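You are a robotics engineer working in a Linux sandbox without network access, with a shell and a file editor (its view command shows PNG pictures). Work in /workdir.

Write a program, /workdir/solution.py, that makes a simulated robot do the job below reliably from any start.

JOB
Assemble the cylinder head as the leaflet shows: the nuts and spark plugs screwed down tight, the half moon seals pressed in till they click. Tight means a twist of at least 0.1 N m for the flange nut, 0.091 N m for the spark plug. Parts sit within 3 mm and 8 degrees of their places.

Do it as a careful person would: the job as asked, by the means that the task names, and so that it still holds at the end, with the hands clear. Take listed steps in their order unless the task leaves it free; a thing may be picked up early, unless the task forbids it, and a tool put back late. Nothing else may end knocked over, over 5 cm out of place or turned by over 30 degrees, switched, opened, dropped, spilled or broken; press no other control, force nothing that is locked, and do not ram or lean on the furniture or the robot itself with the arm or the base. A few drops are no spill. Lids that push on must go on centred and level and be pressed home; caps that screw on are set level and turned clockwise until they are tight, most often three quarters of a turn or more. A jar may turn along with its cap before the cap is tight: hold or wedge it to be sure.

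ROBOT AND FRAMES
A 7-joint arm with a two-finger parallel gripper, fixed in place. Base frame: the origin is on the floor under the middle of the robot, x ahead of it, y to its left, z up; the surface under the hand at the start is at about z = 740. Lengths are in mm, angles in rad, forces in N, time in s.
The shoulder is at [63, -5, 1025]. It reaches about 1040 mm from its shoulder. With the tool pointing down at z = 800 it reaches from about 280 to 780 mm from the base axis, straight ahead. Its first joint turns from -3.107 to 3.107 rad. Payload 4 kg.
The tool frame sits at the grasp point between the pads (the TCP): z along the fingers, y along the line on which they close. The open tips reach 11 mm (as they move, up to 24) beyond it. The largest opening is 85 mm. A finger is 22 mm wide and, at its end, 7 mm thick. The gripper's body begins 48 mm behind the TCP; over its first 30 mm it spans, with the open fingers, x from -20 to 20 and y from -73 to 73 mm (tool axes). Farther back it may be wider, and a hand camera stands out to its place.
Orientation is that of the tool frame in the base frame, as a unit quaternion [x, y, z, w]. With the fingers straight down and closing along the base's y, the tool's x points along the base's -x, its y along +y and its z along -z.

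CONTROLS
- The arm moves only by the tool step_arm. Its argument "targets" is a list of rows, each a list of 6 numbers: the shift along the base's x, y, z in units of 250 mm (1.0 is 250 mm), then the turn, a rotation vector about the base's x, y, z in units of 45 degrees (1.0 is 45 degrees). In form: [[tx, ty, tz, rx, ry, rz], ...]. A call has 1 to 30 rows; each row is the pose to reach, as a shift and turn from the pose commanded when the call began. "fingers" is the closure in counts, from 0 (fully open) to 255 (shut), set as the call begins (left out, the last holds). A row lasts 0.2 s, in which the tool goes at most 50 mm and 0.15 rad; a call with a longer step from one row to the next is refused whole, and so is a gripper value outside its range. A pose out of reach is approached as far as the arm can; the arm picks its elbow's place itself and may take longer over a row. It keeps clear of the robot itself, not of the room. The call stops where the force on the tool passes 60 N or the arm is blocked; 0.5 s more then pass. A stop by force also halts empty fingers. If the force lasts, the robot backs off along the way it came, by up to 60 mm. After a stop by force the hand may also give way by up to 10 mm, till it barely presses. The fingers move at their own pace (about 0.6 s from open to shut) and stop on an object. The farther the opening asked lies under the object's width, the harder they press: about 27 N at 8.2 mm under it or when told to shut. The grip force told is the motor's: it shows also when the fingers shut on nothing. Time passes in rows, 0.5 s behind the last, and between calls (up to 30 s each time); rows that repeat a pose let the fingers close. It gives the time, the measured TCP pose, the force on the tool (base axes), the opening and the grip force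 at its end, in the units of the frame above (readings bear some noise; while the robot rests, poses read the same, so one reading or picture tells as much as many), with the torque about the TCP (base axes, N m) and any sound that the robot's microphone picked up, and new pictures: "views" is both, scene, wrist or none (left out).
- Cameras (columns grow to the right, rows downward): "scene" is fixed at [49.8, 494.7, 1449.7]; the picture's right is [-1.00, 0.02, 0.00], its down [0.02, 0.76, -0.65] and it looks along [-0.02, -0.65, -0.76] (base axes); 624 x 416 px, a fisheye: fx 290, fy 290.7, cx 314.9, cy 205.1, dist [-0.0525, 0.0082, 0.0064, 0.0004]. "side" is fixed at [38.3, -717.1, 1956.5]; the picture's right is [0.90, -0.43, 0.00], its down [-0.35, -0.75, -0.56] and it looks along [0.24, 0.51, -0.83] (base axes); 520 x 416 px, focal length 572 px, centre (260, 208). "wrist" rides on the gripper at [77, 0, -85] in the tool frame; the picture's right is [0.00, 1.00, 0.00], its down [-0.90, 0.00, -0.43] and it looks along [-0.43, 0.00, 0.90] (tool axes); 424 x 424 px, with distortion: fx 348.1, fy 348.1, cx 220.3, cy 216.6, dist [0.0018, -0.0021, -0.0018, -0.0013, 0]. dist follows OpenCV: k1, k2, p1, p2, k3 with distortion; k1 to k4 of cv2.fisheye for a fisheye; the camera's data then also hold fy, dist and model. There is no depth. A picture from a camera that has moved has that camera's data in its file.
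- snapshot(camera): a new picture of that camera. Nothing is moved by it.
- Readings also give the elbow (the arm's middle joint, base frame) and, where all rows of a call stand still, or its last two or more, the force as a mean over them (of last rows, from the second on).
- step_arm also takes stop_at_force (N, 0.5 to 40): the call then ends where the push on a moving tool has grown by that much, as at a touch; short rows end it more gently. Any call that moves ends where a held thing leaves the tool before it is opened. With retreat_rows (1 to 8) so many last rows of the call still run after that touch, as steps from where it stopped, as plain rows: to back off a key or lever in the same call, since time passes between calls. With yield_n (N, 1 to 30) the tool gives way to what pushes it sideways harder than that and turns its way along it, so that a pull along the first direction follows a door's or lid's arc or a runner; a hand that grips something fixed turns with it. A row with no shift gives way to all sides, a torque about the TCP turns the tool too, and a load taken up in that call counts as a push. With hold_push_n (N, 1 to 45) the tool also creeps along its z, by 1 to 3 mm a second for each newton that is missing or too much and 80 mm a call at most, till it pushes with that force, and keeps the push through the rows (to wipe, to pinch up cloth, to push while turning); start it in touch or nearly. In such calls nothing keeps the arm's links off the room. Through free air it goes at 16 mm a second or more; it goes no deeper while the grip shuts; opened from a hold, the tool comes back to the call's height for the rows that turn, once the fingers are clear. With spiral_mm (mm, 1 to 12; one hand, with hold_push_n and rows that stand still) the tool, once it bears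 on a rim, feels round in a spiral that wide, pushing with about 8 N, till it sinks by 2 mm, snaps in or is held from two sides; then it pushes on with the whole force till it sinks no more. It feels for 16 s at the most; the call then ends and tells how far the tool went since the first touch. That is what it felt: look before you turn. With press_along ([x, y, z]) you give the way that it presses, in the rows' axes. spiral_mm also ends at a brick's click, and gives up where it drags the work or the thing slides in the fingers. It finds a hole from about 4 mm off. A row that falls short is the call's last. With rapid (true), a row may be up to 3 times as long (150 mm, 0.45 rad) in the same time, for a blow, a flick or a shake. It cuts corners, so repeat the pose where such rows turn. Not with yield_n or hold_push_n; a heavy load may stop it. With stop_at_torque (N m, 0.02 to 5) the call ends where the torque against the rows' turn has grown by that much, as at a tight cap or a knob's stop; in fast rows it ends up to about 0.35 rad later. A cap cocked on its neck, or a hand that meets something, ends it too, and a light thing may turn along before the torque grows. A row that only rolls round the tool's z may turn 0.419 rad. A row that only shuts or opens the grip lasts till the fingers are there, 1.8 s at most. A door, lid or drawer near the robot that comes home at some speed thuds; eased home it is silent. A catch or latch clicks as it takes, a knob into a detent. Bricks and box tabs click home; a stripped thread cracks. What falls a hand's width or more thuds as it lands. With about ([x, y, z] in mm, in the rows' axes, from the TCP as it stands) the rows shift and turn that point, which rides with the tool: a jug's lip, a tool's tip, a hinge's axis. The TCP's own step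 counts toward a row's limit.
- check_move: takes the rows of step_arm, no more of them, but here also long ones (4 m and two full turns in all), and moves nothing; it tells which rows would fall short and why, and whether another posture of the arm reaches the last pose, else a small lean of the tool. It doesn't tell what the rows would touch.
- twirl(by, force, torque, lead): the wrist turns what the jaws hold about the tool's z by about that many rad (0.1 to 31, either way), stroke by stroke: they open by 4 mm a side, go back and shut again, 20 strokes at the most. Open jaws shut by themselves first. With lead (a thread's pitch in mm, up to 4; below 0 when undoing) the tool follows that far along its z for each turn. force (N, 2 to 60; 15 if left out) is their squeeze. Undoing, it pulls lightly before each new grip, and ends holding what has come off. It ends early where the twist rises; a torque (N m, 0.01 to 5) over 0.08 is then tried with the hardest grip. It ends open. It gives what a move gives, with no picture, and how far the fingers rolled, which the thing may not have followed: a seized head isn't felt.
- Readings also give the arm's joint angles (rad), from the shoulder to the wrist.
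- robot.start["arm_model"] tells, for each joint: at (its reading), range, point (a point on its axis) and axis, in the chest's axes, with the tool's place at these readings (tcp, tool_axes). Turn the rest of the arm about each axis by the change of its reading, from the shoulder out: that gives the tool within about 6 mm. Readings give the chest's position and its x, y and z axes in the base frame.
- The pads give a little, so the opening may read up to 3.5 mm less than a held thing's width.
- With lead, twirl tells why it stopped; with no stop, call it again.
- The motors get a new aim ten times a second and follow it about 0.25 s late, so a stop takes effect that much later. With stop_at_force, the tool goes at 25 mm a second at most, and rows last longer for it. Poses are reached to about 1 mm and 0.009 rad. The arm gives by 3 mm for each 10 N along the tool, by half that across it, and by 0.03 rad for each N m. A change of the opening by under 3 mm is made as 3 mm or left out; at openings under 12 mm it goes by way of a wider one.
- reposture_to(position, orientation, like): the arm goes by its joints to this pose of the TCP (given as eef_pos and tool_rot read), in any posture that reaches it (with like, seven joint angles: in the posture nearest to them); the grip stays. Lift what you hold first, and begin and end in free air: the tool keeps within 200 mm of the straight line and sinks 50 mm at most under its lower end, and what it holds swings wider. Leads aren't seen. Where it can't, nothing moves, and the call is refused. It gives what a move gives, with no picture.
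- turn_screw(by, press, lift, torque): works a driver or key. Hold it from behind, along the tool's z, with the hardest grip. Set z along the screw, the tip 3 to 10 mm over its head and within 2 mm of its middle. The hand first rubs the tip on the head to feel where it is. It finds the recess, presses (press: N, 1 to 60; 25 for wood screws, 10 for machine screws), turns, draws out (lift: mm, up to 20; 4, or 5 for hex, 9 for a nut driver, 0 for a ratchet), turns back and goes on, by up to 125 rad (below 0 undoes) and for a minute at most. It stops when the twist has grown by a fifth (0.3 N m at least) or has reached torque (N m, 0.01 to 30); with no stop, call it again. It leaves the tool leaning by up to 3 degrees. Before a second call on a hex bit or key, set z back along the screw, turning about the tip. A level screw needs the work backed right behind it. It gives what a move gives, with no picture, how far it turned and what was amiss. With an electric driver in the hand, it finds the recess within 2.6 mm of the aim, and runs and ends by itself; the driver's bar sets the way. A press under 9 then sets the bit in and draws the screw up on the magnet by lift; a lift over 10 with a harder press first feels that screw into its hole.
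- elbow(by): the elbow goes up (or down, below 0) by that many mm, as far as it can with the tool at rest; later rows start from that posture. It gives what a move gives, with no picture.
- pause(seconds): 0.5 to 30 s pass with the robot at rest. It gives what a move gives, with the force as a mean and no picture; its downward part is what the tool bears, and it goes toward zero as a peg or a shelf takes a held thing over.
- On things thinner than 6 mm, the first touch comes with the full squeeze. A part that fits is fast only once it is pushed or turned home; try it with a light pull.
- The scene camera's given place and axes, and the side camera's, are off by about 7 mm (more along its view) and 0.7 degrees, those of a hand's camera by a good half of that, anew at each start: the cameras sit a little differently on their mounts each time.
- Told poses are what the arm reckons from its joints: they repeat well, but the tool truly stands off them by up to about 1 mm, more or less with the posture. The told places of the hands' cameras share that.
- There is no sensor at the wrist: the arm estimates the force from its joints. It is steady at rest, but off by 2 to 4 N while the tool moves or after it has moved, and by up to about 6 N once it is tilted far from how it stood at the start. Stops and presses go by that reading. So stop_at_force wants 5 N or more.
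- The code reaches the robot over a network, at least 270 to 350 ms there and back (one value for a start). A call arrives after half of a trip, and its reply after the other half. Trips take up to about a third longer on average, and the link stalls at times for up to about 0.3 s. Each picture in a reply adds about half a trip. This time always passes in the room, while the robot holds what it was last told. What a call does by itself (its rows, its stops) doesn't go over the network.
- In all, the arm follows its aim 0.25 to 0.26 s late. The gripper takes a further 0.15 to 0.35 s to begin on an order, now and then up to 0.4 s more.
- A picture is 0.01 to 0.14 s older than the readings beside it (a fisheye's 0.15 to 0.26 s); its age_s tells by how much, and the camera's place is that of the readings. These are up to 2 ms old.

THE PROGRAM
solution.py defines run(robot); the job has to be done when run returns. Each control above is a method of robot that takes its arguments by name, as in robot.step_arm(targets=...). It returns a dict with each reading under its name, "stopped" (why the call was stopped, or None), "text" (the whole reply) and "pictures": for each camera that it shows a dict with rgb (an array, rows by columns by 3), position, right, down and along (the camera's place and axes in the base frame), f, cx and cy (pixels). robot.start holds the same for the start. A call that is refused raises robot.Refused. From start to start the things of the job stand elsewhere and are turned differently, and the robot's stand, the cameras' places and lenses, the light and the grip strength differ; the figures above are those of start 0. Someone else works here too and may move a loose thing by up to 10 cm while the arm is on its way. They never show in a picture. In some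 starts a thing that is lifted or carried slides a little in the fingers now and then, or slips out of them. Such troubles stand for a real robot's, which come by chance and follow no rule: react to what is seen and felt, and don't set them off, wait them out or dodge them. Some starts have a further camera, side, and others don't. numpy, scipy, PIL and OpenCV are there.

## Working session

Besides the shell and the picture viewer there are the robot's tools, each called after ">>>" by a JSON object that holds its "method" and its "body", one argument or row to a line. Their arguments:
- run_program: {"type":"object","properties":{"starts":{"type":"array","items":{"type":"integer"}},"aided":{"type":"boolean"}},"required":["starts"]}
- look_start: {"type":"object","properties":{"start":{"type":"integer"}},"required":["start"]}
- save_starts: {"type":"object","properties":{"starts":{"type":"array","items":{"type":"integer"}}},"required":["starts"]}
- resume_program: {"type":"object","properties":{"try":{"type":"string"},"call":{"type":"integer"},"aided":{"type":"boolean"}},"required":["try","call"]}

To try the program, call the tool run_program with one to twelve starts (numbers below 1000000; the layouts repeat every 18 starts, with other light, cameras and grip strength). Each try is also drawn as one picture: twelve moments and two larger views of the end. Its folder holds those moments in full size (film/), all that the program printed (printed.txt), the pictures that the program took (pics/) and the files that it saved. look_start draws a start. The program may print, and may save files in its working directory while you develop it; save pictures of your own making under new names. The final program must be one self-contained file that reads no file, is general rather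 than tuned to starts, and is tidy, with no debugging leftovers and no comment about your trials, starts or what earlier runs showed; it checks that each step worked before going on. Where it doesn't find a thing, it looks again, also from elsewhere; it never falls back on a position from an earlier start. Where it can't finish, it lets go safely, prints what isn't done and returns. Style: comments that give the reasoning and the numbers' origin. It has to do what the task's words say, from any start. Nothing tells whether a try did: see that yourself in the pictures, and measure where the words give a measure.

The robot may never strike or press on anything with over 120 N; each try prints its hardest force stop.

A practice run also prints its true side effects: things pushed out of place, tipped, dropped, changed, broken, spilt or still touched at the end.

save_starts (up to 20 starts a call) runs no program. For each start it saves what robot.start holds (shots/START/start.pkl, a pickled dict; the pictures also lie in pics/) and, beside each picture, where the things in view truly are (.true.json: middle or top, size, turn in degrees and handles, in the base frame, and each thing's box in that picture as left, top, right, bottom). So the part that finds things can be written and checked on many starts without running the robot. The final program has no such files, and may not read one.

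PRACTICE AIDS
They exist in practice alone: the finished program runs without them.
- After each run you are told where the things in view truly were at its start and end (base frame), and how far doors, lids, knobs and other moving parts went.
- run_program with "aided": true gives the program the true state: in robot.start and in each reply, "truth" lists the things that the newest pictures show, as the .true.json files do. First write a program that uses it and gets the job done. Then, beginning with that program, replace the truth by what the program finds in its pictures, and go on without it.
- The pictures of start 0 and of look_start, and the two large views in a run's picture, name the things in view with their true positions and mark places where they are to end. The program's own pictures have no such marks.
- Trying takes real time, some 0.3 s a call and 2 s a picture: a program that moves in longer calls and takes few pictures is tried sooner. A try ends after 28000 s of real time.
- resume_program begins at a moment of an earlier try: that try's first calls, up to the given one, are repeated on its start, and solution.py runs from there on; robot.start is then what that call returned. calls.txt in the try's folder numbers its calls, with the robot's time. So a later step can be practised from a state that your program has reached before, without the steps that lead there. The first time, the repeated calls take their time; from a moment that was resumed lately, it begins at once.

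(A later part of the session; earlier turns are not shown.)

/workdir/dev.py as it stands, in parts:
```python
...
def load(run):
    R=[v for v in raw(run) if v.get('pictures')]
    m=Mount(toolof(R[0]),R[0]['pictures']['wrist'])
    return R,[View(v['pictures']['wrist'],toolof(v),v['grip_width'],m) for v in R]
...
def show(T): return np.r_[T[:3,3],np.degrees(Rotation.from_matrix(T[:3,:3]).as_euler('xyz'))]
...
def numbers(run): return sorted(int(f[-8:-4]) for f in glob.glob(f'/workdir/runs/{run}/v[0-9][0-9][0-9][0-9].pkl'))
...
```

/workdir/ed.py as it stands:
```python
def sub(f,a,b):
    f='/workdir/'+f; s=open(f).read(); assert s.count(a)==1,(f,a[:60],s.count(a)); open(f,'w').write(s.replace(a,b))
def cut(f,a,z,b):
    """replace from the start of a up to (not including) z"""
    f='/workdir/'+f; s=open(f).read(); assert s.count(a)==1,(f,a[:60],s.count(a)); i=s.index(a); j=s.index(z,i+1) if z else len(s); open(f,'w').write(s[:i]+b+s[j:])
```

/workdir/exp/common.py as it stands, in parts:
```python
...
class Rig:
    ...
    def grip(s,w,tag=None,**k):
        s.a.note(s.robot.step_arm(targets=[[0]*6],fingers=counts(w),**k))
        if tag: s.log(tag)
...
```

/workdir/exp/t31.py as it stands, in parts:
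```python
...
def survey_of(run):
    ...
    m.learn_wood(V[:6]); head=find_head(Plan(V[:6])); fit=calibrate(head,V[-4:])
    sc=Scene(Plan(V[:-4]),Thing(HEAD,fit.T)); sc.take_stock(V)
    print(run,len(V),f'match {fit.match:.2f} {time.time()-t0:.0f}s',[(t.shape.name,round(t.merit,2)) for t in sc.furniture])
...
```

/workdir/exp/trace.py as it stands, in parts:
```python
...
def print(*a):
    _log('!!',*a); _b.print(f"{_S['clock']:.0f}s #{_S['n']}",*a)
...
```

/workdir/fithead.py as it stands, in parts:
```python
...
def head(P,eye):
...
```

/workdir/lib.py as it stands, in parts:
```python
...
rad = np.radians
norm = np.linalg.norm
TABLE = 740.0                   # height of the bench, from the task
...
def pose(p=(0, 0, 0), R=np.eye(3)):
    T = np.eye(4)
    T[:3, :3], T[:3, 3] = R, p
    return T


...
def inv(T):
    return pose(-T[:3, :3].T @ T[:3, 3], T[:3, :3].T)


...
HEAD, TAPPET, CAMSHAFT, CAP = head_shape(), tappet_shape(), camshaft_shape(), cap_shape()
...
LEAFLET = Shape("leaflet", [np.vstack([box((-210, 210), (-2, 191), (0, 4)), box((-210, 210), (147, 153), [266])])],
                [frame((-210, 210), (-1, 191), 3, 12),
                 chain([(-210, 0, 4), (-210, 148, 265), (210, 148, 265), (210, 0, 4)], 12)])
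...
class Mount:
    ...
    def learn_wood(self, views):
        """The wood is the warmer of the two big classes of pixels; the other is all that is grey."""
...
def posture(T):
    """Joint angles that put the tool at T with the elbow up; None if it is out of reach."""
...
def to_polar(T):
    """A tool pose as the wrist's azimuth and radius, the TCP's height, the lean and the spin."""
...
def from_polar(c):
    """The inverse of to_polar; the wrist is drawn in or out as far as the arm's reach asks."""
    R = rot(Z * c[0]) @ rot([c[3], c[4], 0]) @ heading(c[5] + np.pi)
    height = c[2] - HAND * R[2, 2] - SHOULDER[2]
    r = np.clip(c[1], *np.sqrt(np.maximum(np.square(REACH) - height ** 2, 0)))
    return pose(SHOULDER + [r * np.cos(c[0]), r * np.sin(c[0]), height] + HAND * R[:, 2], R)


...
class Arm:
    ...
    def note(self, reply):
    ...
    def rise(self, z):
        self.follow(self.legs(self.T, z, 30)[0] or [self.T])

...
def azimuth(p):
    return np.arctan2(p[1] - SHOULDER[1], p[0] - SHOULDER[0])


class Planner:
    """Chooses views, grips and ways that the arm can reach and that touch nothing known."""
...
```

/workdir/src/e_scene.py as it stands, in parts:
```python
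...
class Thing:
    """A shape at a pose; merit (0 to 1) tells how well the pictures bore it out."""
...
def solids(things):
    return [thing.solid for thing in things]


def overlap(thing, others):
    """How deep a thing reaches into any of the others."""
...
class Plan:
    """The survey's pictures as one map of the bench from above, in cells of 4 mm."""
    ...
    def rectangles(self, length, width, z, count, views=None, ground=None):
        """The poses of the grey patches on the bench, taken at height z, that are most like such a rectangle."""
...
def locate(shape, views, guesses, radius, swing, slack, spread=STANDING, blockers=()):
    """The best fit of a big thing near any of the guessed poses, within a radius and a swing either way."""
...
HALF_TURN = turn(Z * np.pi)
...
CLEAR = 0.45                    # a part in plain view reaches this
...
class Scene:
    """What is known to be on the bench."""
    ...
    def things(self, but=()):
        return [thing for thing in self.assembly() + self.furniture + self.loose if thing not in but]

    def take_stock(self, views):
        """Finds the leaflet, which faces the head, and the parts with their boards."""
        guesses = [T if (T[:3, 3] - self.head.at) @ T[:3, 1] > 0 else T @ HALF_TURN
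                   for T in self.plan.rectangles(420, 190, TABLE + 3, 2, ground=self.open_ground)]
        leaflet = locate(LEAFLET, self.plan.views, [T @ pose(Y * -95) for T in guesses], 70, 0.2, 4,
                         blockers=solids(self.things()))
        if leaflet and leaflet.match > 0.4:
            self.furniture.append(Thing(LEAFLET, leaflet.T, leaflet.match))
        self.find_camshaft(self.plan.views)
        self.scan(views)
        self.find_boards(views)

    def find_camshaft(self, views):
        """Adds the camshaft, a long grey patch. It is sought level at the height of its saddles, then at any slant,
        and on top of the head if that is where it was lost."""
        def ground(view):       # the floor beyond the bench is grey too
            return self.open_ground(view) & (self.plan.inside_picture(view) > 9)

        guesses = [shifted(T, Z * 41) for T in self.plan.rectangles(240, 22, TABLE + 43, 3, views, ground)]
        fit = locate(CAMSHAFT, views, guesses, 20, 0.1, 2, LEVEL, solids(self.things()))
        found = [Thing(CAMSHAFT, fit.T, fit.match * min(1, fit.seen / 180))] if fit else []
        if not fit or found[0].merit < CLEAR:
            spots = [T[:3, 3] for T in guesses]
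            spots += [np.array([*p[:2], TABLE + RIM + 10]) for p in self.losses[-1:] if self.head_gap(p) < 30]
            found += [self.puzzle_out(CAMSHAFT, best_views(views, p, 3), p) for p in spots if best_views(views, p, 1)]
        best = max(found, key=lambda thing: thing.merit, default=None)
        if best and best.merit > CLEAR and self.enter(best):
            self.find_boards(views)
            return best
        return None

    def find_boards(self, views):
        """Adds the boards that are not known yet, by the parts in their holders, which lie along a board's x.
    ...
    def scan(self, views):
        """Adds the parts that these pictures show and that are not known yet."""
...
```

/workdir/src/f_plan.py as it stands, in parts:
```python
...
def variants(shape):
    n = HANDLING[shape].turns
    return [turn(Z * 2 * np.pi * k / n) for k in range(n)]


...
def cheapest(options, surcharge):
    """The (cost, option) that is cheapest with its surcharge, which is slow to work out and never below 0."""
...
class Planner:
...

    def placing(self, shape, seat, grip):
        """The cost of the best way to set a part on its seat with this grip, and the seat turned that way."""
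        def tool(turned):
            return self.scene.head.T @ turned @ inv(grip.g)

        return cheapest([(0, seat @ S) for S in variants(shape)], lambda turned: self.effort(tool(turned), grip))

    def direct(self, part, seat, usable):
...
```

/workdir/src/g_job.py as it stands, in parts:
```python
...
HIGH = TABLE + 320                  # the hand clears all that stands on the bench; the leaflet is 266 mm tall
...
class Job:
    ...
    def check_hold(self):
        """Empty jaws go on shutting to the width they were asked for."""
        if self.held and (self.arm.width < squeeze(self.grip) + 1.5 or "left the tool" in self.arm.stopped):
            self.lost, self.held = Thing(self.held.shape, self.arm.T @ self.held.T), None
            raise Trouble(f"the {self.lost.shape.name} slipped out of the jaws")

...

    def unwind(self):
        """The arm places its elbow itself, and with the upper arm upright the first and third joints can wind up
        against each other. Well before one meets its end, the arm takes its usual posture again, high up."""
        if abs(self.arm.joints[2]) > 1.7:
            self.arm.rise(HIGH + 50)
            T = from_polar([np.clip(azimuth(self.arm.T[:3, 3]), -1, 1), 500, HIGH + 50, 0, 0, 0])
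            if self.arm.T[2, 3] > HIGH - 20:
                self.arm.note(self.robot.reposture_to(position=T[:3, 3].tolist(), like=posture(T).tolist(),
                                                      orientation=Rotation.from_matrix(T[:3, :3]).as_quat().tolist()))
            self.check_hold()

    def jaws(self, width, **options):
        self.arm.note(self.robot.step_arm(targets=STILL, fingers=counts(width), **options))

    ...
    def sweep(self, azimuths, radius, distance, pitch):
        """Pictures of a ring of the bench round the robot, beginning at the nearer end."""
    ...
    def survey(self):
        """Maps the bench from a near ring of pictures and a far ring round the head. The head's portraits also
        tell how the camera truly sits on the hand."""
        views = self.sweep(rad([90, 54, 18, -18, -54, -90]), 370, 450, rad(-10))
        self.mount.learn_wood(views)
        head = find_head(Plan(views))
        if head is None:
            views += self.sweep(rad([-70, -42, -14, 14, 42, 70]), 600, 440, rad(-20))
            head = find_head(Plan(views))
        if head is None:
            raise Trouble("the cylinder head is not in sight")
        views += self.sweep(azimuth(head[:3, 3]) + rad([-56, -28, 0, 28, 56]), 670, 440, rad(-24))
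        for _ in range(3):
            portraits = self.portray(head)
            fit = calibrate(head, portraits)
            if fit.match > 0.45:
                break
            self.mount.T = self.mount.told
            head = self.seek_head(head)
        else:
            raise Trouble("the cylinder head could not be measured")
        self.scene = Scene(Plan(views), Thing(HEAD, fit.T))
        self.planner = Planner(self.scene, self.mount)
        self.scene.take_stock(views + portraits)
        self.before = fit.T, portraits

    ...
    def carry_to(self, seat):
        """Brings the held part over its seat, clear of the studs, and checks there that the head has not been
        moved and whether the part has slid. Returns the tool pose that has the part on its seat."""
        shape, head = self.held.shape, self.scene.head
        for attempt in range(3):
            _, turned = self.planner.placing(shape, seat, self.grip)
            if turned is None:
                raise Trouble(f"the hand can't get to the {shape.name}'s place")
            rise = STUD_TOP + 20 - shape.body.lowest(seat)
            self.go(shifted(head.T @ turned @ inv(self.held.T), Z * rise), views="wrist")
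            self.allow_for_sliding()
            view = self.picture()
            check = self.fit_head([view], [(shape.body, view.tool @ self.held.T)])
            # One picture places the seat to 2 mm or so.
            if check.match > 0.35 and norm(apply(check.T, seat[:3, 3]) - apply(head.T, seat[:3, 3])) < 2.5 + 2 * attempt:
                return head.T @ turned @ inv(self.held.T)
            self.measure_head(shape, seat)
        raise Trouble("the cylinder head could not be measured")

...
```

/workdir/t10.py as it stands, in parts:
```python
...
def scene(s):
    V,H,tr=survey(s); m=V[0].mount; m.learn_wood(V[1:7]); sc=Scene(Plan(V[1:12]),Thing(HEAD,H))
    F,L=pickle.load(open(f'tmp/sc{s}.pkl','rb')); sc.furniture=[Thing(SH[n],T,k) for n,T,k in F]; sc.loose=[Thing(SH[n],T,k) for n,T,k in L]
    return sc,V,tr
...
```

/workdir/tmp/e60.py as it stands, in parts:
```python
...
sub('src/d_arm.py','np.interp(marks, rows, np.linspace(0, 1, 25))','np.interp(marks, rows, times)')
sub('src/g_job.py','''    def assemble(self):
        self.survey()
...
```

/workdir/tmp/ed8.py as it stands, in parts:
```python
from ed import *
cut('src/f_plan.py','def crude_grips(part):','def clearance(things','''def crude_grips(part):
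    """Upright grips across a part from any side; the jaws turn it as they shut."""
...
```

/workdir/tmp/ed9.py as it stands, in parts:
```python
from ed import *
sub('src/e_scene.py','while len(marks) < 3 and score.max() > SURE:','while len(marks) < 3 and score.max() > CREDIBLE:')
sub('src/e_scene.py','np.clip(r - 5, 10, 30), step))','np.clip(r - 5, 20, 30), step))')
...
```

```bash
cd /workdir; cat > tmp/e61.py <<'EOF'
from ed import *
cut('src/g_job.py','    def unwind(self):','    def jaws(self','''    def unwind(self, anyway=False):
        """The arm places its elbow itself, and with the upper arm upright the first and third joints can wind up
        against each other. Well before one meets its end, the arm takes its usual posture again, high up."""
        bearing = to_polar(self.arm.T)[0]
        if anyway or max(abs(self.arm.joints[2]), abs(self.arm.joints[0] - bearing)) > 1.45:
            self.arm.rise(HIGH + 50)
            T = from_polar([np.clip(bearing, -1, 1), 500, HIGH + 50, 0, 0, 0])
            if self.arm.T[2, 3] > HIGH - 20:
                self.arm.note(self.robot.reposture_to(position=T[:3, 3].tolist(), like=posture(T).tolist(),
                                                      orientation=Rotation.from_matrix(T[:3, :3]).as_quat().tolist()))
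            self.check_hold()

''')
sub('src/g_job.py','''        views = self.sweep(rad([90, 54, 18, -18, -54, -90]), 370, 450, rad(-10))
''','''        self.unwind(anyway=True)
        views = self.sweep(rad([90, 54, 18, -18, -54, -90]), 370, 450, rad(-10))
''')
sub('src/g_job.py','''        self.planner = Planner(self.scene, self.mount)
        self.scene.take_stock(views + portraits)
''','''        if not self.scene.find_leaflet():
            views += self.sweep(azimuth(head[:3, 3]) + rad([-36, -12, 12, 36]), 760, 500, rad(-15))
            self.scene = Scene(Plan(views), Thing(HEAD, fit.T))
            self.scene.find_leaflet()
        self.planner = Planner(self.scene, self.mount)
        self.scene.take_stock(views + portraits)
''')
cut('src/e_scene.py','    def take_stock(self, views):','    def find_camshaft(self','''    def find_leaflet(self):
        """Adds the leaflet, which stands facing the head. True if it is seen."""
        guesses = [T if (T[:3, 3] - self.head.at) @ T[:3, 1] > 0 else T @ HALF_TURN
                   for T in self.plan.rectangles(420, 190, TABLE + 3, 3, ground=self.open_ground)]
        fits = [locate(LEAFLET, self.plan.views, [T @ pose(Y * -95)], 70, 0.2, 4, blockers=solids(self.things()))
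                for T in guesses]
        found = [Thing(LEAFLET, fit.T, fit.match * min(1, fit.seen / 100)) for fit in fits if fit]
        found = [thing for thing in found if thing.merit > 0.4 and overlap(thing, [self.head]) < 10]
        self.furniture += sorted(found, key=lambda thing: thing.merit)[-1:]
        return bool(found)

    def take_stock(self, views):
        """Finds the parts and their boards."""
        self.find_camshaft(self.plan.views)
        self.scan(views)
        self.find_boards(views)

''')
EOF
./py tmp/e61.py; python build.py; sed -i 's/sc.take_stock(V)/sc.find_leaflet(); sc.take_stock(V)/' exp/t31.py
cat > exp/t48.py <<'EOF'
# leaflet in the surveys
import sys; sys.path.insert(0,'exp')
from t31 import *
for run in sys.argv[1:]:
    V,tr=survey_of(run); m=V[0].mount; t0=time.time()
    m.learn_wood(V[:6]); r=pickle.load(open(f'runs/{run}/v{numbers(run)[len(V)]:04d}.pkl','rb')); m.T=r['mount']
    sc=Scene(Plan(V[:-4]),things(r)[0]); ok=sc.find_leaflet()
    print(run,ok,[(show(inv(sc.head.T)@t.T).round(),round(t.merit,2)) for t in sc.furniture],[round(k,2) for n,T,k in r['things'] if n=='leaflet'],f'{time.time()-t0:.0f}s')
EOF
ls runs; ./py exp/t48.py $(cd runs; ls -d 024_* 01[2-5]_*)
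```

```text
002_start1
003_start9
004_start9
005_start0
006_start0
006_start1
006_start2
006_start3
006_start4
006_start5
006_start6
006_start7
006_start8
007_start10
007_start11
007_start12
007_start13
007_start14
007_start15
007_start16
007_start17
007_start9
008_start9
009_start9
010_start9
011_start0
011_start13
011_start14
011_start3
011_start5
011_start9
013_start1
013_start16
013_start2
013_start3
013_start4
013_start6
014_start1
014_start16
014_start2
014_start4
014_start6
014_start7
015_start1
016_start1
017_start10
017_start11
017_start12
017_start15
017_start17
017_start8
018_start10
018_start17
018_start2
018_start5
019_start1
019_start4
019_start7
019_start9
020_start0
020_start13
020_start3
020_start6
021_start0
021_start14
021_start3
021_start6
022_start14
022_start4
023_start14
023_start4
024_start19
024_start22
024_start24
024_start25
024_start26
024_start34
013_start1 False [] [np.float64(0.63)] 2s
013_start16 False [] [np.float64(0.81)] 2s
013_start2 False [] [np.float64(0.92)] 1s
013_start3 True [(array([ -9., 195.,  -0.,   0.,   0.,   2.]), np.float64(0.58))] [np.float64(0.81)] 2s
013_start4 True [(array([ -74., -164.,   -0.,   -0.,   -0.,  160.]), np.float64(0.47))] [np.float64(0.8)] 2s
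013_start6 True [(array([-27., 126.,   0.,   0.,  -0.,   2.]), np.float64(0.47))] [] 2s
014_start1 False [] [np.float64(0.62)] 2s
014_start16 False [] [np.float64(0.84)] 2s
014_start2 False [] [np.float64(0.92)] 2s
014_start4 True [(array([ -75., -164.,   -0.,   -0.,   -0.,  159.]), np.float64(0.43))] [np.float64(0.73)] 2s
014_start6 False [] [np.float64(0.68)] 2s
014_start7 True [(array([ -86., -208.,   -0.,   -0.,   -0.,  180.]), np.float64(0.79))] [np.float64(0.89)] 2sTraceback (most recent call last):
  File "/workdir/exp/t48.py", line 5, in <module>
    V,tr=survey_of(run); m=V[0].mount; t0=time.time()
         ~~~~~~~~~^^^^^
  File "/workdir/exp/t31.py", line 10, in survey_of
    m=Mount(toolof(R[0]),R[0]['pictures']['wrist'])
                   ~^^^
IndexError: list index out of range
```

```bash
cd /workdir; cat > exp/t48.py <<'EOF'
# leaflet in the surveys
import sys; sys.path.insert(0,'exp')
from t31 import *
for run in sys.argv[1:]:
    V,tr=survey_of(run); m=V[0].mount; t0=time.time()
    m.learn_wood(V[:6]); r=pickle.load(open(f'runs/{run}/v{numbers(run)[len(V)]:04d}.pkl','rb')); m.T=r['mount']
    sc=Scene(Plan(V[:-4]),things(r)[0]); self=sc
    guesses = [T if (T[:3, 3] - self.head.at) @ T[:3, 1] > 0 else T @ HALF_TURN
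                   for T in self.plan.rectangles(420, 190, TABLE + 3, 3, ground=self.open_ground)]
    fits = [locate(LEAFLET, self.plan.views, [T @ pose(Y * -95)], 70, 0.2, 4, blockers=solids(self.things())) for T in guesses]
    print(run,[(show(inv(sc.head.T)@T)[[0,1,5]].round(),round(float(k),2)) for n,T,k in r['things'] if n=='leaflet'])
    for f in fits:
        if f: print('     ',show(inv(sc.head.T)@f.T)[[0,1,5]].round(),round(f.match,2),f.seen,round(overlap(Thing(LEAFLET,f.T),[sc.head])))
EOF
./py exp/t48.py $(cd runs; ls -d 024_* 013_* 017_* 011_*)
```

```text
011_start0 [(array([ -96., -260.,  176.]), 0.85)]
      [ -95. -263.  176.] 0.87 41 0
      [ -95. -265.  176.] 0.83 55 0
      [-194. -214.  164.] 0.25 41 0
011_start13 [(array([-50., 171.,  -5.]), 0.84)]
      [-51. 167.  -5.] 0.81 41 0
      [-50. 171.  -5.] 0.83 56 0
      [-160.  178.    3.] 0.19 41 0
011_start14 [(array([ 22., 143., -13.]), 0.88)]
      [ 22. 143. -13.] 0.87 57 0
      [ 22. 143. -13.] 0.87 57 0
      [ 22. 145. -14.] 0.91 34 0
011_start3 [(array([ -8., 194.,   2.]), 0.77)]
      [ -9. 194.   2.] 0.81 72 0
      [ -8. 196.   2.] 0.82 38 0
      [ -5. 185.   3.] 0.51 73 0
011_start5 [(array([ 37., 192.,   6.]), 0.83)]
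      [ 37. 192.   6.] 0.84 139 0
      [ 37. 192.   6.] 0.84 139 0
      [ 37. 192.   7.] 0.84 139 0
011_start9 [(array([  4., 158.,  -2.]), 0.8)]
      [  4. 158.  -2.] 0.78 72 0
      [  4. 211.  -3.] 0.35 31 0
      [ -0. 216. -13.] 0.18 39 0
013_start1 [(array([ 71., 140., -16.]), 0.63)]
      [ 72. 140. -16.] 0.62 38 0
      [190. 172.  -2.] 0.24 27 0
      [ 72. 141. -16.] 0.62 38 0
013_start16 [(array([-36., 134.,  -2.]), 0.81)]
      [-36. 135.  -2.] 0.87 37 0
      [-28. 140. -12.] 0.25 55 0
      [ 19. 278. -16.] 0.57 14 0
013_start2 [(array([-147.,  113.,   35.]), 0.92)]
      [-58. 415. 108.] 0.26 47 0
      [-147.  111.   35.] 0.91 31 0
      [-280.  276.  -55.] 0.57 41 0
013_start3 [(array([ -9., 195.,   2.]), 0.81)]
      [ -9. 195.   2.] 0.81 72 0
      [ -9. 197.   2.] 0.82 38 0
      [ -5. 186.   3.] 0.51 72 0
013_start4 [(array([ -74., -165.,  160.]), 0.8)]
      [ -74. -164.  160.] 0.8 59 0
      [ -74. -164.  160.] 0.8 59 0
      [ -74. -161.  160.] 0.86 31 0
013_start6 []
      [-27. 126.   2.] 0.85 55 0
      [-21. 107.   5.] 0.37 59 0
      [  52.   89. -180.] 0.32 95 65
017_start10 [(array([ 16., 213.,   6.]), 0.71)]
      [ 16. 212.   6.] 0.69 36 0
      [ 16. 213.   6.] 0.72 49 0
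      [ 16. 212.   6.] 0.69 36 0
017_start11 [(array([ 10., 175.,  -3.]), 0.84)]
      [  9. 175.  -3.] 0.84 60 0
      [ 12. 227.  -3.] 0.4 30 0
      [  9. 175.  -3.] 0.84 60 0
017_start12 [(array([-36., 170.,   1.]), 0.85)]
      [-36. 170.   1.] 0.86 61 0
      [-36. 170.   1.] 0.86 61 0
      [-31. 157.   3.] 0.39 63 0
017_start15 [(array([-61., 187.,   3.]), 0.88)]
      [-63. 184.   3.] 0.88 36 0
      [-62. 186.   3.] 0.87 48 0
      [-57. 216.  -6.] 0.58 31 0
017_start17 [(array([ 67., 175.,  -9.]), 0.89)]
      [ 67. 174.  -9.] 0.89 64 0
      [ 67. 174.  -9.] 0.89 64 0
      [ 67. 174.  -9.] 0.88 66 0
017_start8 [(array([-47., 191.,  10.]), 0.74)]
      [-48. 192.  10.] 0.74 60 0
      [-48. 192.  10.] 0.74 60 0
      [-47. 190.  10.] 0.9 32 0
024_start19 [(array([ 76., 144., -16.]), 0.93)]
      [ 75. 143. -16.] 0.92 39 0
      [212. 164.  -4.] 0.35 24 0
      [161. 280. -55.] 0.18 20 0
024_start22 [(array([ -74., -164.,  160.]), 0.87)]
      [ -73. -163.  160.] 0.87 60 0
      [ -73. -163.  160.] 0.87 60 0
      [ -73. -166.  160.] 0.93 30 0
024_start24 [(array([  55.,   87., -180.]), 0.45)]
      [  55.   86. -180.] 0.49 315 67
      [-26. 126.   2.] 0.91 19 0
      [  -8.   86. -180.] 0.57 232 67
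024_start25 [(array([ -87., -208.,  180.]), 0.85)]
      [ -87. -209.  180.] 0.82 73 0
      [ -87. -242.  180.] 0.34 41 0
      [-192. -251. -171.] 0.19 34 0
024_start26 [(array([-47., 191.,  10.]), 0.85)]
      [-47. 191.  10.] 0.84 59 0
      [-47. 191.  10.] 0.84 59 0
      [-51. 216.  10.] 0.46 30 0
024_start34 [(array([-36., 133.,  -2.]), 0.9)]
      [-37. 131.  -2.] 0.89 37 0
      [-28. 141. -12.] 0.26 53 0
      [  8. 234. -13.] 0.5 22 0
```

```bash
cd /workdir; cat > tmp/e62.py <<'EOF'
from ed import *
sub('src/e_scene.py','fit.match * min(1, fit.seen / 100)) for fit in fits if fit]','fit.match * min(1, fit.seen / 40)) for fit in fits if fit]')
sub('src/e_scene.py','if thing.merit > 0.4 and overlap(thing, [self.head]) < 10]','if thing.merit > CLEAR and overlap(thing, [self.head]) < 10]')
sub('src/f_plan.py','''        """The cost of the best way to set a part on its seat with this grip, and the seat turned that way."""
        def tool(turned):
            return self.scene.head.T @ turned @ inv(grip.g)

        return cheapest([(0, seat @ S) for S in variants(shape)], lambda turned: self.effort(tool(turned), grip))
''','''        """The cost of the best way to set a part on its seat with this grip, and the seat turned that way."""
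        def effort(turned):
            return self.effort(self.scene.head.T @ turned @ inv(grip.g), grip, but)

        return cheapest([(0, seat @ S) for S in variants(shape)], effort)
''')
sub('src/f_plan.py','def placing(self, shape, seat, grip):','def placing(self, shape, seat, grip, but=()):')
sub('src/g_job.py','''            _, turned = self.planner.placing(shape, seat, self.grip)
            if turned is None:
''','''            _, turned = self.planner.placing(shape, seat, self.grip)
            if turned is None:      # a loose thing that seems to bar every way may not be there; the way down is felt
                _, turned = self.planner.placing(shape, seat, self.grip, self.scene.loose)
            if turned is None:
''')
EOF
./py tmp/e62.py; python build.py; for r in 19 22 25 26 34; do echo == $r; grep -a "twirl\|snap\|click" runs/024_start$r/log.txt | sed 's/  */ /g' | cut -c1-330 | tail -30; done | head -90
```

```text
== 19
#182 668s screw_down<fasten twirl {'by': 31.0, 'lead': 1.25, 'torque': 0.15000000000000002} [-75.6 -25.5 124.3] F [0.2 0.8 0.8] w 21.2 mean force: [0.86, 0.18, 0.72] fingers rolled: 16.232 strokes: 6
#183 739s screw_down<fasten twirl {'by': 31.0, 'lead': 1.25, 'torque': 0.15000000000000002} [-75.2 -25.1 122.4] F [-0.2 2.1 0.2] w 21.2 mean force: [1.81, 0.73, 0.13] fingers rolled: 15.708 strokes: 6
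#184 778s screw_down<fasten twirl {'by': 31.0, 'lead': 1.25, 'torque': 0.15000000000000002} [-75.1 -25.6 121.1] F [-1.2 0.5 1.2] w 20.4 mean force: [0.15, 1.24, 1.17] fingers rolled: 5.62 strokes: 4 stopped: the twist at the wrist rose to the torque asked for
#211 924s screw_down<fasten twirl {'by': 31.0, 'lead': 1.25, 'torque': 0.15000000000000002} [-75.2 25.7 124.8] F [0.6 0.5 0.8] w 21.2 mean force: [0.69, -0.4, 0.86] fingers rolled: 16.057 strokes: 6
#212 995s screw_down<fasten twirl {'by': 31.0, 'lead': 1.25, 'torque': 0.15000000000000002} [-75. 25.4 122.7] F [0.4 0.7 0.4] w 21.2 mean force: [0.74, -0.27, 0.44] fingers rolled: 15.708 strokes: 6
#213 1034s screw_down<fasten twirl {'by': 31.0, 'lead': 1.25, 'torque': 0.15000000000000002} [-75. 25.1 122.3] F [ 1. 0.7 -0.3] w 20.4 mean force: [0.95, -0.59, -0.36] fingers rolled: 5.62 strokes: 4 stopped: the twist at the wrist rose to the torque asked for
#227 1136s screw_down<fasten twirl {'by': 31.0, 'lead': 1.25, 'torque': 0.15000000000000002} [ 74.7 -24.3 125.1] F [0.2 0.5 1.1] w 21.2 mean force: [0.49, 0.0, 1.11] fingers rolled: 16.232 strokes: 6
#228 1207s screw_down<fasten twirl {'by': 31.0, 'lead': 1.25, 'torque': 0.15000000000000002} [ 74.6 -24.3 123.3] F [1.1 0.8 0.2] w 21.2 mean force: [1.12, -0.77, 0.15] fingers rolled: 15.708 strokes: 6
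#229 1245s screw_down<fasten twirl {'by': 31.0, 'lead': 1.25, 'torque': 0.15000000000000002} [ 74.9 -23.6 122.8] F [0.4 1. 0.6] w 20.4 mean force: [1.18, -0.17, 0.63] fingers rolled: 5.445 strokes: 4 stopped: the twist at the wrist rose to the torque asked for
#253 1376s screw_down<fasten twirl {'by': 31.0, 'lead': 1.25, 'torque': 0.15000000000000002} [ 74.5 24.9 124.5] F [1.3 0.1 0.6] w 21.2 mean force: [0.41, -1.14, 0.54] fingers rolled: 16.057 strokes: 6
#254 1446s screw_down<fasten twirl {'by': 31.0, 'lead': 1.25, 'torque': 0.15000000000000002} [ 75. 25.5 121. ] F [1.6 0.8 0.2] w 21.2 mean force: [1.31, -1.37, 0.25] fingers rolled: 15.708 strokes: 6
#255 1485s screw_down<fasten twirl {'by': 27.641470207222103, 'lead': 1.25, 'torque': 0.15000000000000002} [ 75.1 24.6 120.5] F [1.7 1.5 0.2] w 21.2 mean force: [2.01, -1.12, 0.21] fingers rolled: 5.637 strokes: 4 stopped: the twist at the wrist rose to the torque asked for
#287 1580s press_home<fasten 12 {'hold_push_n': 36} [-151.2 0. 97.7] F [-2.5 -9.1 37.2] w 0.0 mean force: [-8.29, -0.15, 31.28] heard: snap
#316 1663s press_home<fasten 12 {'hold_push_n': 36} [151.6 -0.4 97.8] F [-9. -9.4 35.6] w 0.0 mean force: [-10.6, 4.73, 31.46] heard: snap
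#333 1776s screw_down<fasten twirl {'by': 31.0, 'lead': 1.25, 'torque': 0.1365} [-59.7 -85.9 88. ] F [ 0.6 0.4 -0.4] w 16.0 mean force: [0.47, -0.45, -0.47] fingers rolled: 16.406 strokes: 6
#334 1827s screw_down<fasten twirl {'by': 31.0, 'lead': 1.25, 'torque': 0.1365} [-59.6 -85.8 87. ] F [ 0.5 0.3 -0.4] w 17.2 mean force: [0.48, -0.44, -0.35] fingers rolled: 8.762 strokes: 5 stopped: the twist at the wrist rose to the torque asked for
#347 1929s screw_down<fasten twirl {'by': 31.0, 'lead': 1.25, 'torque': 0.1365} [ 59.8 -85.4 88.5] F [ 2. -0.9 0.1] w 16.0 mean force: [-0.24, -2.17, 0.15] fingers rolled: 15.882 strokes: 6
#348 1980s screw_down<fasten twirl {'by': 31.0, 'lead': 1.25, 'torque': 0.1365} [ 59.9 -85.6 86.5] F [0.7 1. 0.5] w 17.2 mean force: [1.22, -0.29, 0.45] fingers rolled: 8.762 strokes: 5 stopped: the twist at the wrist rose to the torque asked for
== 22
#153 579s screw_down<fasten twirl {'by': 31.0, 'lead': 1.25, 'torque': 0.15000000000000002} [-74.4 -24. 125. ] F [-0.5 -0.4 -0.7] w 21.3 mean force: [0.08, -0.57, -0.75] fingers rolled: 15.882 strokes: 6
#154 650s screw_down<fasten twirl {'by': 31.0, 'lead': 1.25, 'torque': 0.15000000000000002} [-75.5 -25.2 121.4] F [-0.4 0.2 0.3] w 19.9 mean force: [-0.51, -0.36, 0.38] fingers rolled: 15.708 strokes: 6
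#155 689s screw_down<fasten twirl {'by': 26.66761355230117, 'lead': 1.25, 'torque': 0.15000000000000002} [-74.8 -25.9 121.3] F [-0.2 -0.5 -0.1] w 21.3 mean force: [0.45, -0.37, -0.05] fingers rolled: 5.62 strokes: 4 stopped: the twist at the wrist rose to the torque asked for
#180 830s screw_down<fasten twirl {'by': 31.0, 'lead': 1.25, 'torque': 0.15000000000000002} [-75.7 24.8 125.9] F [-0.7 -0.7 0.5] w 21.3 mean force: [0.4, -0.79, 0.41] fingers rolled: 16.057 strokes: 6
#181 900s screw_down<fasten twirl {'by': 31.0, 'lead': 1.25, 'torque': 0.15000000000000002} [-75.4 24.9 124.5] F [-1. -0.4 1.2] w 19.9 mean force: [-0.03, -1.09, 1.15] fingers rolled: 15.708 strokes: 6
#182 939s screw_down<fasten twirl {'by': 31.0, 'lead': 1.25, 'torque': 0.15000000000000002} [-75.1 25.2 125.5] F [-0.7 -1.2 -0.9] w 21.3 mean force: [0.87, -1.27, -0.75] fingers rolled: 5.62 strokes: 4 stopped: the twist at the wrist rose to the torque asked for
#196 1049s screw_down<fasten twirl {'by': 31.0, 'lead': 1.25, 'torque': 0.15000000000000002} [ 75.4 -24.1 125.4] F [-0.5 -0.1 -0. ] w 21.3 mean force: [-0.15, -0.46, 0.0] fingers rolled: 15.882 strokes: 6
#197 1121s screw_down<fasten twirl {'by': 31.0, 'lead': 1.25, 'torque': 0.15000000000000002} [ 75.1 -24.4 123.9] F [-0.8 -0.4 -0. ] w 19.9 mean force: [-0.16, -0.78, -0.11] fingers rolled: 15.708 strokes: 6
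#198 1160s screw_down<fasten twirl {'by': 31.0, 'lead': 1.25, 'torque': 0.15000000000000002} [ 74.7 -24.2 122.4] F [-0.8 -0.6 -0.6] w 19.9 mean force: [0.24, -0.91, -0.56] fingers rolled: 5.637 strokes: 4 stopped: the twist at the wrist rose to the torque asked for
#212 1268s screw_down<fasten twirl {'by': 31.0, 'lead': 1.25, 'torque': 0.15000000000000002} [ 74.8 24.9 126. ] F [-0.8 -0.6 -0.9] w 21.3 mean force: [0.17, -0.96, -1.0] fingers rolled: 16.057 strokes: 6
#213 1339s screw_down<fasten twirl {'by': 31.0, 'lead': 1.25, 'torque': 0.15000000000000002} [ 74.8 24.9 124.2] F [-0.4 -0.5 -0.7] w 21.3 mean force: [0.11, -0.7, -0.68] fingers rolled: 15.708 strokes: 6
#214 1378s screw_down<fasten twirl {'by': 31.0, 'lead': 1.25, 'torque': 0.15000000000000002} [ 75.2 24.6 124. ] F [-0.8 -0.3 -0.2] w 19.9 mean force: [-0.07, -0.8, -0.14] fingers rolled: 5.62 strokes: 4 stopped: the twist at the wrist rose to the torque asked for
#237 1449s press_home<fasten 12 {'hold_push_n': 36} [-150.4 -0.4 97.4] F [ 7.5 9.4 36.1] w 0.0 mean force: [-4.23, 9.27, 30.2] heard: snap
#268 1546s press_home<fasten 12 {'hold_push_n': 36} [151.4 -0. 98. ] F [-0.4 9.9 34.9] w 0.0 mean force: [-8.43, 3.61, 31.23] heard: snap
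#286 1661s screw_down<fasten twirl {'by': 31.0, 'lead': 1.25, 'torque': 0.1365} [-60.2 -85.8 87.8] F [-0.7 -0.4 -1.8] w 16.1 mean force: [0.17, -0.78, -1.84] fingers rolled: 15.708 strokes: 6
#287 1721s screw_down<fasten twirl {'by': 31.0, 'lead': 1.25, 'torque': 0.1365} [-60.1 -85.1 86. ] F [-0.9 -0.3 -1.8] w 17.1 mean force: [-0.37, -0.91, -1.92] fingers rolled: 8.936 strokes: 6 stopped: the twist at the wrist rose to the torque asked for
#301 1828s screw_down<fasten twirl {'by': 31.0, 'lead': 1.25, 'torque': 0.1365} [ 59.9 -85.4 87.6] F [ 0.3 -0.2 -1.5] w 16.1 mean force: [0.06, 0.23, -1.45] fingers rolled: 16.232 strokes: 6
#302 1880s screw_down<fasten twirl {'by': 30.754647765613697, 'lead': 1.25, 'torque': 0.1365} [ 59.4 -85.1 86.3] F [-0.7 0.5 -0.5] w 16.1 mean force: [-0.69, -0.32, -0.44] fingers rolled: 8.762 strokes: 5 stopped: the twist at the wrist rose to the torque asked for
== 25
#143 539s screw_down<fasten twirl {'by': 31.0, 'lead': 1.25, 'torque': 0.15000000000000002} [-75.3 -24.9 124.9] F [-0.1 -1.2 0.7] w 21.2 mean force: [1.18, 0.05, 0.65] fingers rolled: 16.406 strokes: 6
#144 610s screw_down<fasten twirl {'by': 31.0, 'lead': 1.25, 'torque': 0.15000000000000002} [-75.6 -25. 122.3] F [ 0.4 -2.1 2.4] w 21.2 mean force: [1.87, 0.71, 2.37] fingers rolled: 15.708 strokes: 6
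#145 648s screw_down<fasten twirl {'by': 31.0, 'lead': 1.25, 'torque': 0.15000000000000002} [-75.5 -25. 121.6] F [-1.3 -1.4 1. ] w 20.0 mean force: [1.57, -1.0, 1.01] fingers rolled: 5.62 strokes: 4 stopped: the twist at the wrist rose to the torque asked for
#159 754s screw_down<fasten twirl {'by': 31.0, 'lead': 1.25, 'torque': 0.15000000000000002} [-75.7 25.2 125.6] F [ 0.6 -1. 2.7] w 21.2 mean force: [0.62, 0.71, 2.67] fingers rolled: 16.581 strokes: 6
#160 825s screw_down<fasten twirl {'by': 31.0, 'lead': 1.25, 'torque': 0.15000000000000002} [-76.2 24.8 123.8] F [-0.2 0.3 2.7] w 21.2 mean force: [-0.42, -0.17, 2.67] fingers rolled: 15.708 strokes: 6
#161 863s screw_down<fasten twirl {'by': 31.0, 'lead': 1.25, 'torque': 0.15000000000000002} [-75.8 25.7 123.7] F [-0. -1.2 2.2] w 20.3 mean force: [1.15, -0.11, 2.24] fingers rolled: 5.166 strokes: 4 stopped: the twist at the wrist rose to the torque asked for
#175 972s screw_down<fasten twirl {'by': 31.0, 'lead': 1.25, 'torque': 0.15000000000000002} [ 74.4 -26. 126. ] F [ 0.8 -1.4 2.2] w 21.2 mean force: [1.1, 0.82, 1.97] fingers rolled: 16.232 strokes: 6
#176 1043s screw_down<fasten twirl {'by': 31.0, 'lead': 1.25, 'torque': 0.15000000000000002} [ 74.5 -25.7 124.7] F [ 0.1 -0.2 1.3] w 21.2 mean force: [0.16, -0.02, 1.31] fingers rolled: 15.708 strokes: 6
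#177 1082s screw_down<fasten twirl {'by': 31.0, 'lead': 1.25, 'torque': 0.15000000000000002} [ 74.5 -25.6 124.2] F [ 0.4 -1.8 1.5] w 21.2 mean force: [1.52, 0.51, 1.49] fingers rolled: 5.62 strokes: 4 stopped: the twist at the wrist rose to the torque asked for
#191 1192s screw_down<fasten twirl {'by': 31.0, 'lead': 1.25, 'torque': 0.15000000000000002} [ 74.2 25. 125.9] F [ 1. -2.1 0.9] w 21.2 mean force: [1.83, 1.19, 0.88] fingers rolled: 16.581 strokes: 6
#192 1262s screw_down<fasten twirl {'by': 31.0, 'lead': 1.25, 'torque': 0.15000000000000002} [ 74.7 24.9 123.3] F [ 0.2 -2.3 1.6] w 21.2 mean force: [2.26, 0.51, 1.61] fingers rolled: 15.533 strokes: 6
#193 1301s screw_down<fasten twirl {'by': 31.0, 'lead': 1.25, 'torque': 0.15000000000000002} [ 74.8 24.6 123.4] F [-1.6 -0.5 2.3] w 21.2 mean force: [0.7, -1.53, 2.41] fingers rolled: 5.62 strokes: 4 stopped: the twist at the wrist rose to the torque asked for
#225 1392s press_home<fasten 12 {'hold_push_n': 36} [-150.2 -0. 98.1] F [ 7.4 4.6 35.7] w 0.0 mean force: [-4.75, 5.98, 31.58] heard: snap
#254 1478s press_home<fasten 12 {'hold_push_n': 36} [152.3 0.1 98. ] F [ 1.6 8.5 34.8] w 0.0 mean force: [-7.59, 0.3, 32.51] heard: snap
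#271 1589s screw_down<fasten twirl {'by': 31.0, 'lead': 1.25, 'torque': 0.1365} [-60.9 -86.2 88.9] F [ 0.2 -0.4 2.6] w 15.9 mean force: [0.49, 0.21, 2.37] fingers rolled: 16.057 strokes: 6
#272 1642s screw_down<fasten twirl {'by': 31.0, 'lead': 1.25, 'torque': 0.1365} [-60.7 -85.6 87.5] F [ 0.6 -1. 3. ] w 17.1 mean force: [0.92, 0.71, 3.07] fingers rolled: 8.762 strokes: 5 stopped: the twist at the wrist rose to the torque asked for
#286 1750s screw_down<fasten twirl {'by': 31.0, 'lead': 1.25, 'torque': 0.1365} [ 59.8 -86.2 87.9] F [ 0.1 -1. 4. ] w 15.9 mean force: [0.82, 0.32, 3.93] fingers rolled: 16.581 strokes: 6
#287 1802s screw_down<fasten twirl {'by': 31.0, 'lead': 1.25, 'torque': 0.1365} [ 60.5 -86.6 86.8] F [ 0. -3.2 3.1] w 17.1 mean force: [3.31, 0.36, 2.87] fingers rolled: 8.308 strokes: 5 stopped: the twist at the wrist rose to the torque asked for
== 26
#141 552s screw_down<fasten twirl {'by': 31.0, 'lead': 1.25, 'torque': 0.15000000000000002} [-75. -25.4 123. ] F [-1.5 -1.2 -1.7] w 20.0 mean force: [-1.83, 0.52, -1.92] fingers rolled: 16.232 strokes: 6
#142 623s screw_down<fasten twirl {'by': 31.0, 'lead': 1.25, 'torque': 0.15000000000000002} [-75. -25. 120.] F [-0.1 0.2 -0.4] w 20.0 mean force: [0.07, 0.16, -0.44] fingers rolled: 15.708 strokes: 6
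#143 662s screw_down<fasten twirl {'by': 23.216178365987354, 'lead': 1.25, 'torque': 0.15000000000000002} [-75.1 -25.4 119. ] F [-0.1 -0. 0.3] w 20.0 mean force: [-0.07, 0.21, 0.4] fingers rolled: 5.62 strokes: 4 stopped: the twist at the wrist rose to the torque asked for
#172 822s screw_down<fasten twirl {'by': 31.0, 'lead': 1.25, 'torque': 0.15000000000000002} [-74.9 24.5 124.4] F [-1. 1.5 -0.7] w 20.0 mean force: [0.63, 1.6, -0.73] fingers rolled: 16.232 strokes: 6
#173 892s screw_down<fasten twirl {'by': 31.0, 'lead': 1.25, 'torque': 0.15000000000000002} [-74.7 24. 120.9] F [-0.7 -0.6 -0.2] w 20.0 mean force: [-0.95, 0.4, -0.14] fingers rolled: 15.708 strokes: 6
#174 931s screw_down<fasten twirl {'by': 21.63260539867581, 'lead': 1.25, 'torque': 0.15000000000000002} [-75.2 24.6 119. ] F [-0.7 1.4 -0.1] w 20.0 mean force: [0.98, 1.48, -0.16] fingers rolled: 5.445 strokes: 4 stopped: the twist at the wrist rose to the torque asked for
#188 1037s screw_down<fasten twirl {'by': 31.0, 'lead': 1.25, 'torque': 0.15000000000000002} [ 75.5 -25. 123.7] F [-1.1 1. -0.4] w 20.0 mean force: [0.27, 1.43, -0.49] fingers rolled: 16.755 strokes: 6
#189 1109s screw_down<fasten twirl {'by': 31.0, 'lead': 1.25, 'torque': 0.15000000000000002} [ 75.2 -25.6 120.1] F [-0.1 1.3 0. ] w 20.0 mean force: [0.74, 0.77, -0.04] fingers rolled: 15.708 strokes: 6
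#190 1147s screw_down<fasten twirl {'by': 20.099164896018074, 'lead': 1.25, 'torque': 0.15000000000000002} [ 75.3 -25.4 118.7] F [-0.5 -0.3 -0.4] w 20.0 mean force: [-0.45, 0.34, -0.44] fingers rolled: 5.166 strokes: 4 stopped: the twist at the wrist rose to the torque asked for
#204 1258s screw_down<fasten twirl {'by': 31.0, 'lead': 1.25, 'torque': 0.15000000000000002} [ 75.5 24.8 123.3] F [-1. -0.2 -1.4] w 20.0 mean force: [-0.56, 0.46, -1.51] fingers rolled: 16.581 strokes: 6
#205 1329s screw_down<fasten twirl {'by': 31.0, 'lead': 1.25, 'torque': 0.15000000000000002} [ 75.9 25.5 120. ] F [-1.6 1. -1.2] w 20.0 mean force: [0.06, 1.84, -1.16] fingers rolled: 15.708 strokes: 6
#206 1367s screw_down<fasten twirl {'by': 18.184163185298186, 'lead': 1.25, 'torque': 0.15000000000000002} [ 74.5 24.9 119.3] F [-0.7 1.7 0. ] w 20.0 mean force: [1.17, 1.47, 0.01] fingers rolled: 5.166 strokes: 4 stopped: the twist at the wrist rose to the torque asked for
#229 1444s press_home<fasten 12 {'hold_push_n': 36} [-151.4 -0.2 98.5] F [ 5.3 -10.6 36.8] w 0.0 mean force: [-4.92, -8.43, 30.96] heard: snap
#247 1497s press_home<fasten 12 {'hold_push_n': 36} [151.3 -0.4 98.6] F [ 0.5 -9.3 34.9] w 0.0 mean force: [-6.67, -4.97, 31.28] heard: snap
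#265 1619s screw_down<fasten twirl {'by': 31.0, 'lead': 1.25, 'torque': 0.1365} [-59.8 -84.8 87.3] F [-0.2 0.6 -0.3] w 15.9 mean force: [0.34, 0.36, -0.41] fingers rolled: 16.406 strokes: 6
#266 1670s screw_down<fasten twirl {'by': 31.0, 'lead': 1.25, 'torque': 0.1365} [-60. -86.2 85.6] F [-0. -0.2 0.5] w 15.9 mean force: [-0.15, -0.03, 0.52] fingers rolled: 8.325 strokes: 5 stopped: the twist at the wrist rose to the torque asked for
#279 1773s screw_down<fasten twirl {'by': 31.0, 'lead': 1.25, 'torque': 0.1365} [ 60.3 -86.5 86.9] F [-0.8 0.5 0.5] w 15.9 mean force: [0.01, 0.9, 0.34] fingers rolled: 16.232 strokes: 6
#280 1825s screw_down<fasten twirl {'by': 25.30387499222194, 'lead': 1.25, 'torque': 0.1365} [ 60.2 -86. 83.7] F [-0.1 -0.3 -0.2] w 15.9 mean force: [-0.51, -0.06, -0.33] fingers rolled: 8.762 strokes: 5 stopped: the twist at the wrist rose to the torque asked for
== 34
#145 553s screw_down<fasten twirl {'by': 31.0, 'lead': 1.25, 'torque': 0.15000000000000002} [-74.6 -24.4 123.5] F [ 1. -0.2 -0.9] w 21.1 mean force: [0.49, -0.73, -0.98] fingers rolled: 15.708 strokes: 6
#146 624s screw_down<fasten twirl {'by': 31.0, 'lead': 1.25, 'torque': 0.15000000000000002} [-74.6 -24.3 121.5] F [ 0.3 0.7 -1. ] w 21.1 mean force: [0.78, 0.36, -0.94] fingers rolled: 15.708 strokes: 6
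#147 672s screw_down<fasten twirl {'by': 31.0, 'lead': 1.25, 'torque': 0.15000000000000002} [-74.9 -24.9 120.1] F [ 0.8 1.3 -1. ] w 19.9 mean force: [1.56, 0.28, -1.01] fingers rolled: 6.301 strokes: 5 stopped: the twist at the wrist rose to the torque asked for
#182 836s screw_down<fasten twirl {'by': 31.0, 'lead': 1.25, 'torque': 0.15000000000000002} [-74.7 24.6 124.6] F [ 1. 1. -1.6] w 21.1 mean force: [1.25, 0.06, -1.5] fingers rolled: 15.533 strokes: 6
#183 907s screw_down<fasten twirl {'by': 31.0, 'lead': 1.25, 'torque': 0.15000000000000002} [-74.5 25.5 121.5] F [0.1 0.8 0.6] w 21.1 mean force: [0.6, 0.44, 0.61] fingers rolled: 15.708 strokes: 6
#184 954s screw_down<fasten twirl {'by': 28.628600501090233, 'lead': 1.25, 'torque': 0.15000000000000002} [-74.4 25.5 120.1] F [-0.1 -0.1 -1.2] w 19.9 mean force: [-0.23, 0.2, -1.2] fingers rolled: 6.51 strokes: 5 stopped: the twist at the wrist rose to the torque asked for
#208 1095s screw_down<fasten twirl {'by': 31.0, 'lead': 1.25, 'torque': 0.15000000000000002} [ 75.4 -24.6 123.9] F [ 0.2 0.5 -1.1] w 21.1 mean force: [0.53, 0.02, -1.07] fingers rolled: 15.882 strokes: 6
#209 1166s screw_down<fasten twirl {'by': 31.0, 'lead': 1.25, 'torque': 0.15000000000000002} [ 75.3 -25. 120.8] F [ 0.1 1.1 -1.9] w 21.1 mean force: [0.85, 0.61, -1.86] fingers rolled: 15.708 strokes: 6
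#210 1214s screw_down<fasten twirl {'by': 27.273115255439244, 'lead': 1.25, 'torque': 0.15000000000000002} [ 74.5 -25.3 119.3] F [ 0.4 0.3 -0.6] w 19.9 mean force: [0.52, -0.06, -0.61] fingers rolled: 6.126 strokes: 5 stopped: the twist at the wrist rose to the torque asked for
#224 1318s screw_down<fasten twirl {'by': 31.0, 'lead': 1.25, 'torque': 0.15000000000000002} [ 74.6 25.1 124.7] F [0.3 1.4 0.2] w 21.1 mean force: [1.27, 0.77, 0.2] fingers rolled: 15.533 strokes: 6
#225 1388s screw_down<fasten twirl {'by': 31.0, 'lead': 1.25, 'torque': 0.15000000000000002} [ 74.6 24.7 121. ] F [-0.2 1.8 -0.8] w 21.1 mean force: [1.09, 1.41, -0.89] fingers rolled: 15.708 strokes: 6
#226 1436s screw_down<fasten twirl {'by': 24.127579177475713, 'lead': 1.25, 'torque': 0.15000000000000002} [ 75. 25.5 119.6] F [ 0.1 0.3 -0.9] w 19.9 mean force: [0.22, 0.01, -0.89] fingers rolled: 6.51 strokes: 5 stopped: the twist at the wrist rose to the torque asked for
#260 1538s press_home<fasten 12 {'hold_push_n': 36} [-151.1 0.2 98.1] F [ 1.5 -11.4 35.5] w 0.0 mean force: [-5.81, -7.92, 30.12] heard: snap
```

```bash
cd /workdir; sed -n '140,146p;264,268p' runs/024_start26/calls.txt | cut -c1-200; cat > solution.py <<'EOF'
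import numpy as np
def run(robot):
    p=np.array(robot.start['eef_pos'])
    def yaw():
        r=robot.step_arm(targets=[[0.0]*6],views='both')
        L=[t for t in r.get('truth',[]) if t['name'] in('flange nut','spark plug')]
        t=min(L,key=lambda t:np.linalg.norm(np.array(t['centre'])-p))
        return t['name'],np.round(t['centre'],2),t['yaw'],{k:v for k,v in t.items() if k not in('name','centre','yaw','box','size')}
    print(yaw())
    for t in (0.1,0.12,0.15,0.18,0.22,0.3,0.4,0.55,0.8):
        r=robot.twirl(by=2.0,torque=t,lead=1.25)
        print(t,r.get('fingers rolled'),r.get('stopped'),r.get('heard'),r['ft_torque'],yaw()[1:3])
EOF
```

```text
140 489.3 s step_arm
141 552.1 s twirl
142 623.1 s twirl
143 661.5 s twirl
144 663.4 s step_arm
145 665.5 s step_arm
146 669.2 s step_arm
264 1556.0 s step_arm
265 1618.9 s twirl
266 1670.1 s twirl
267 1671.8 s step_arm
268 1673.8 s step_arm
```

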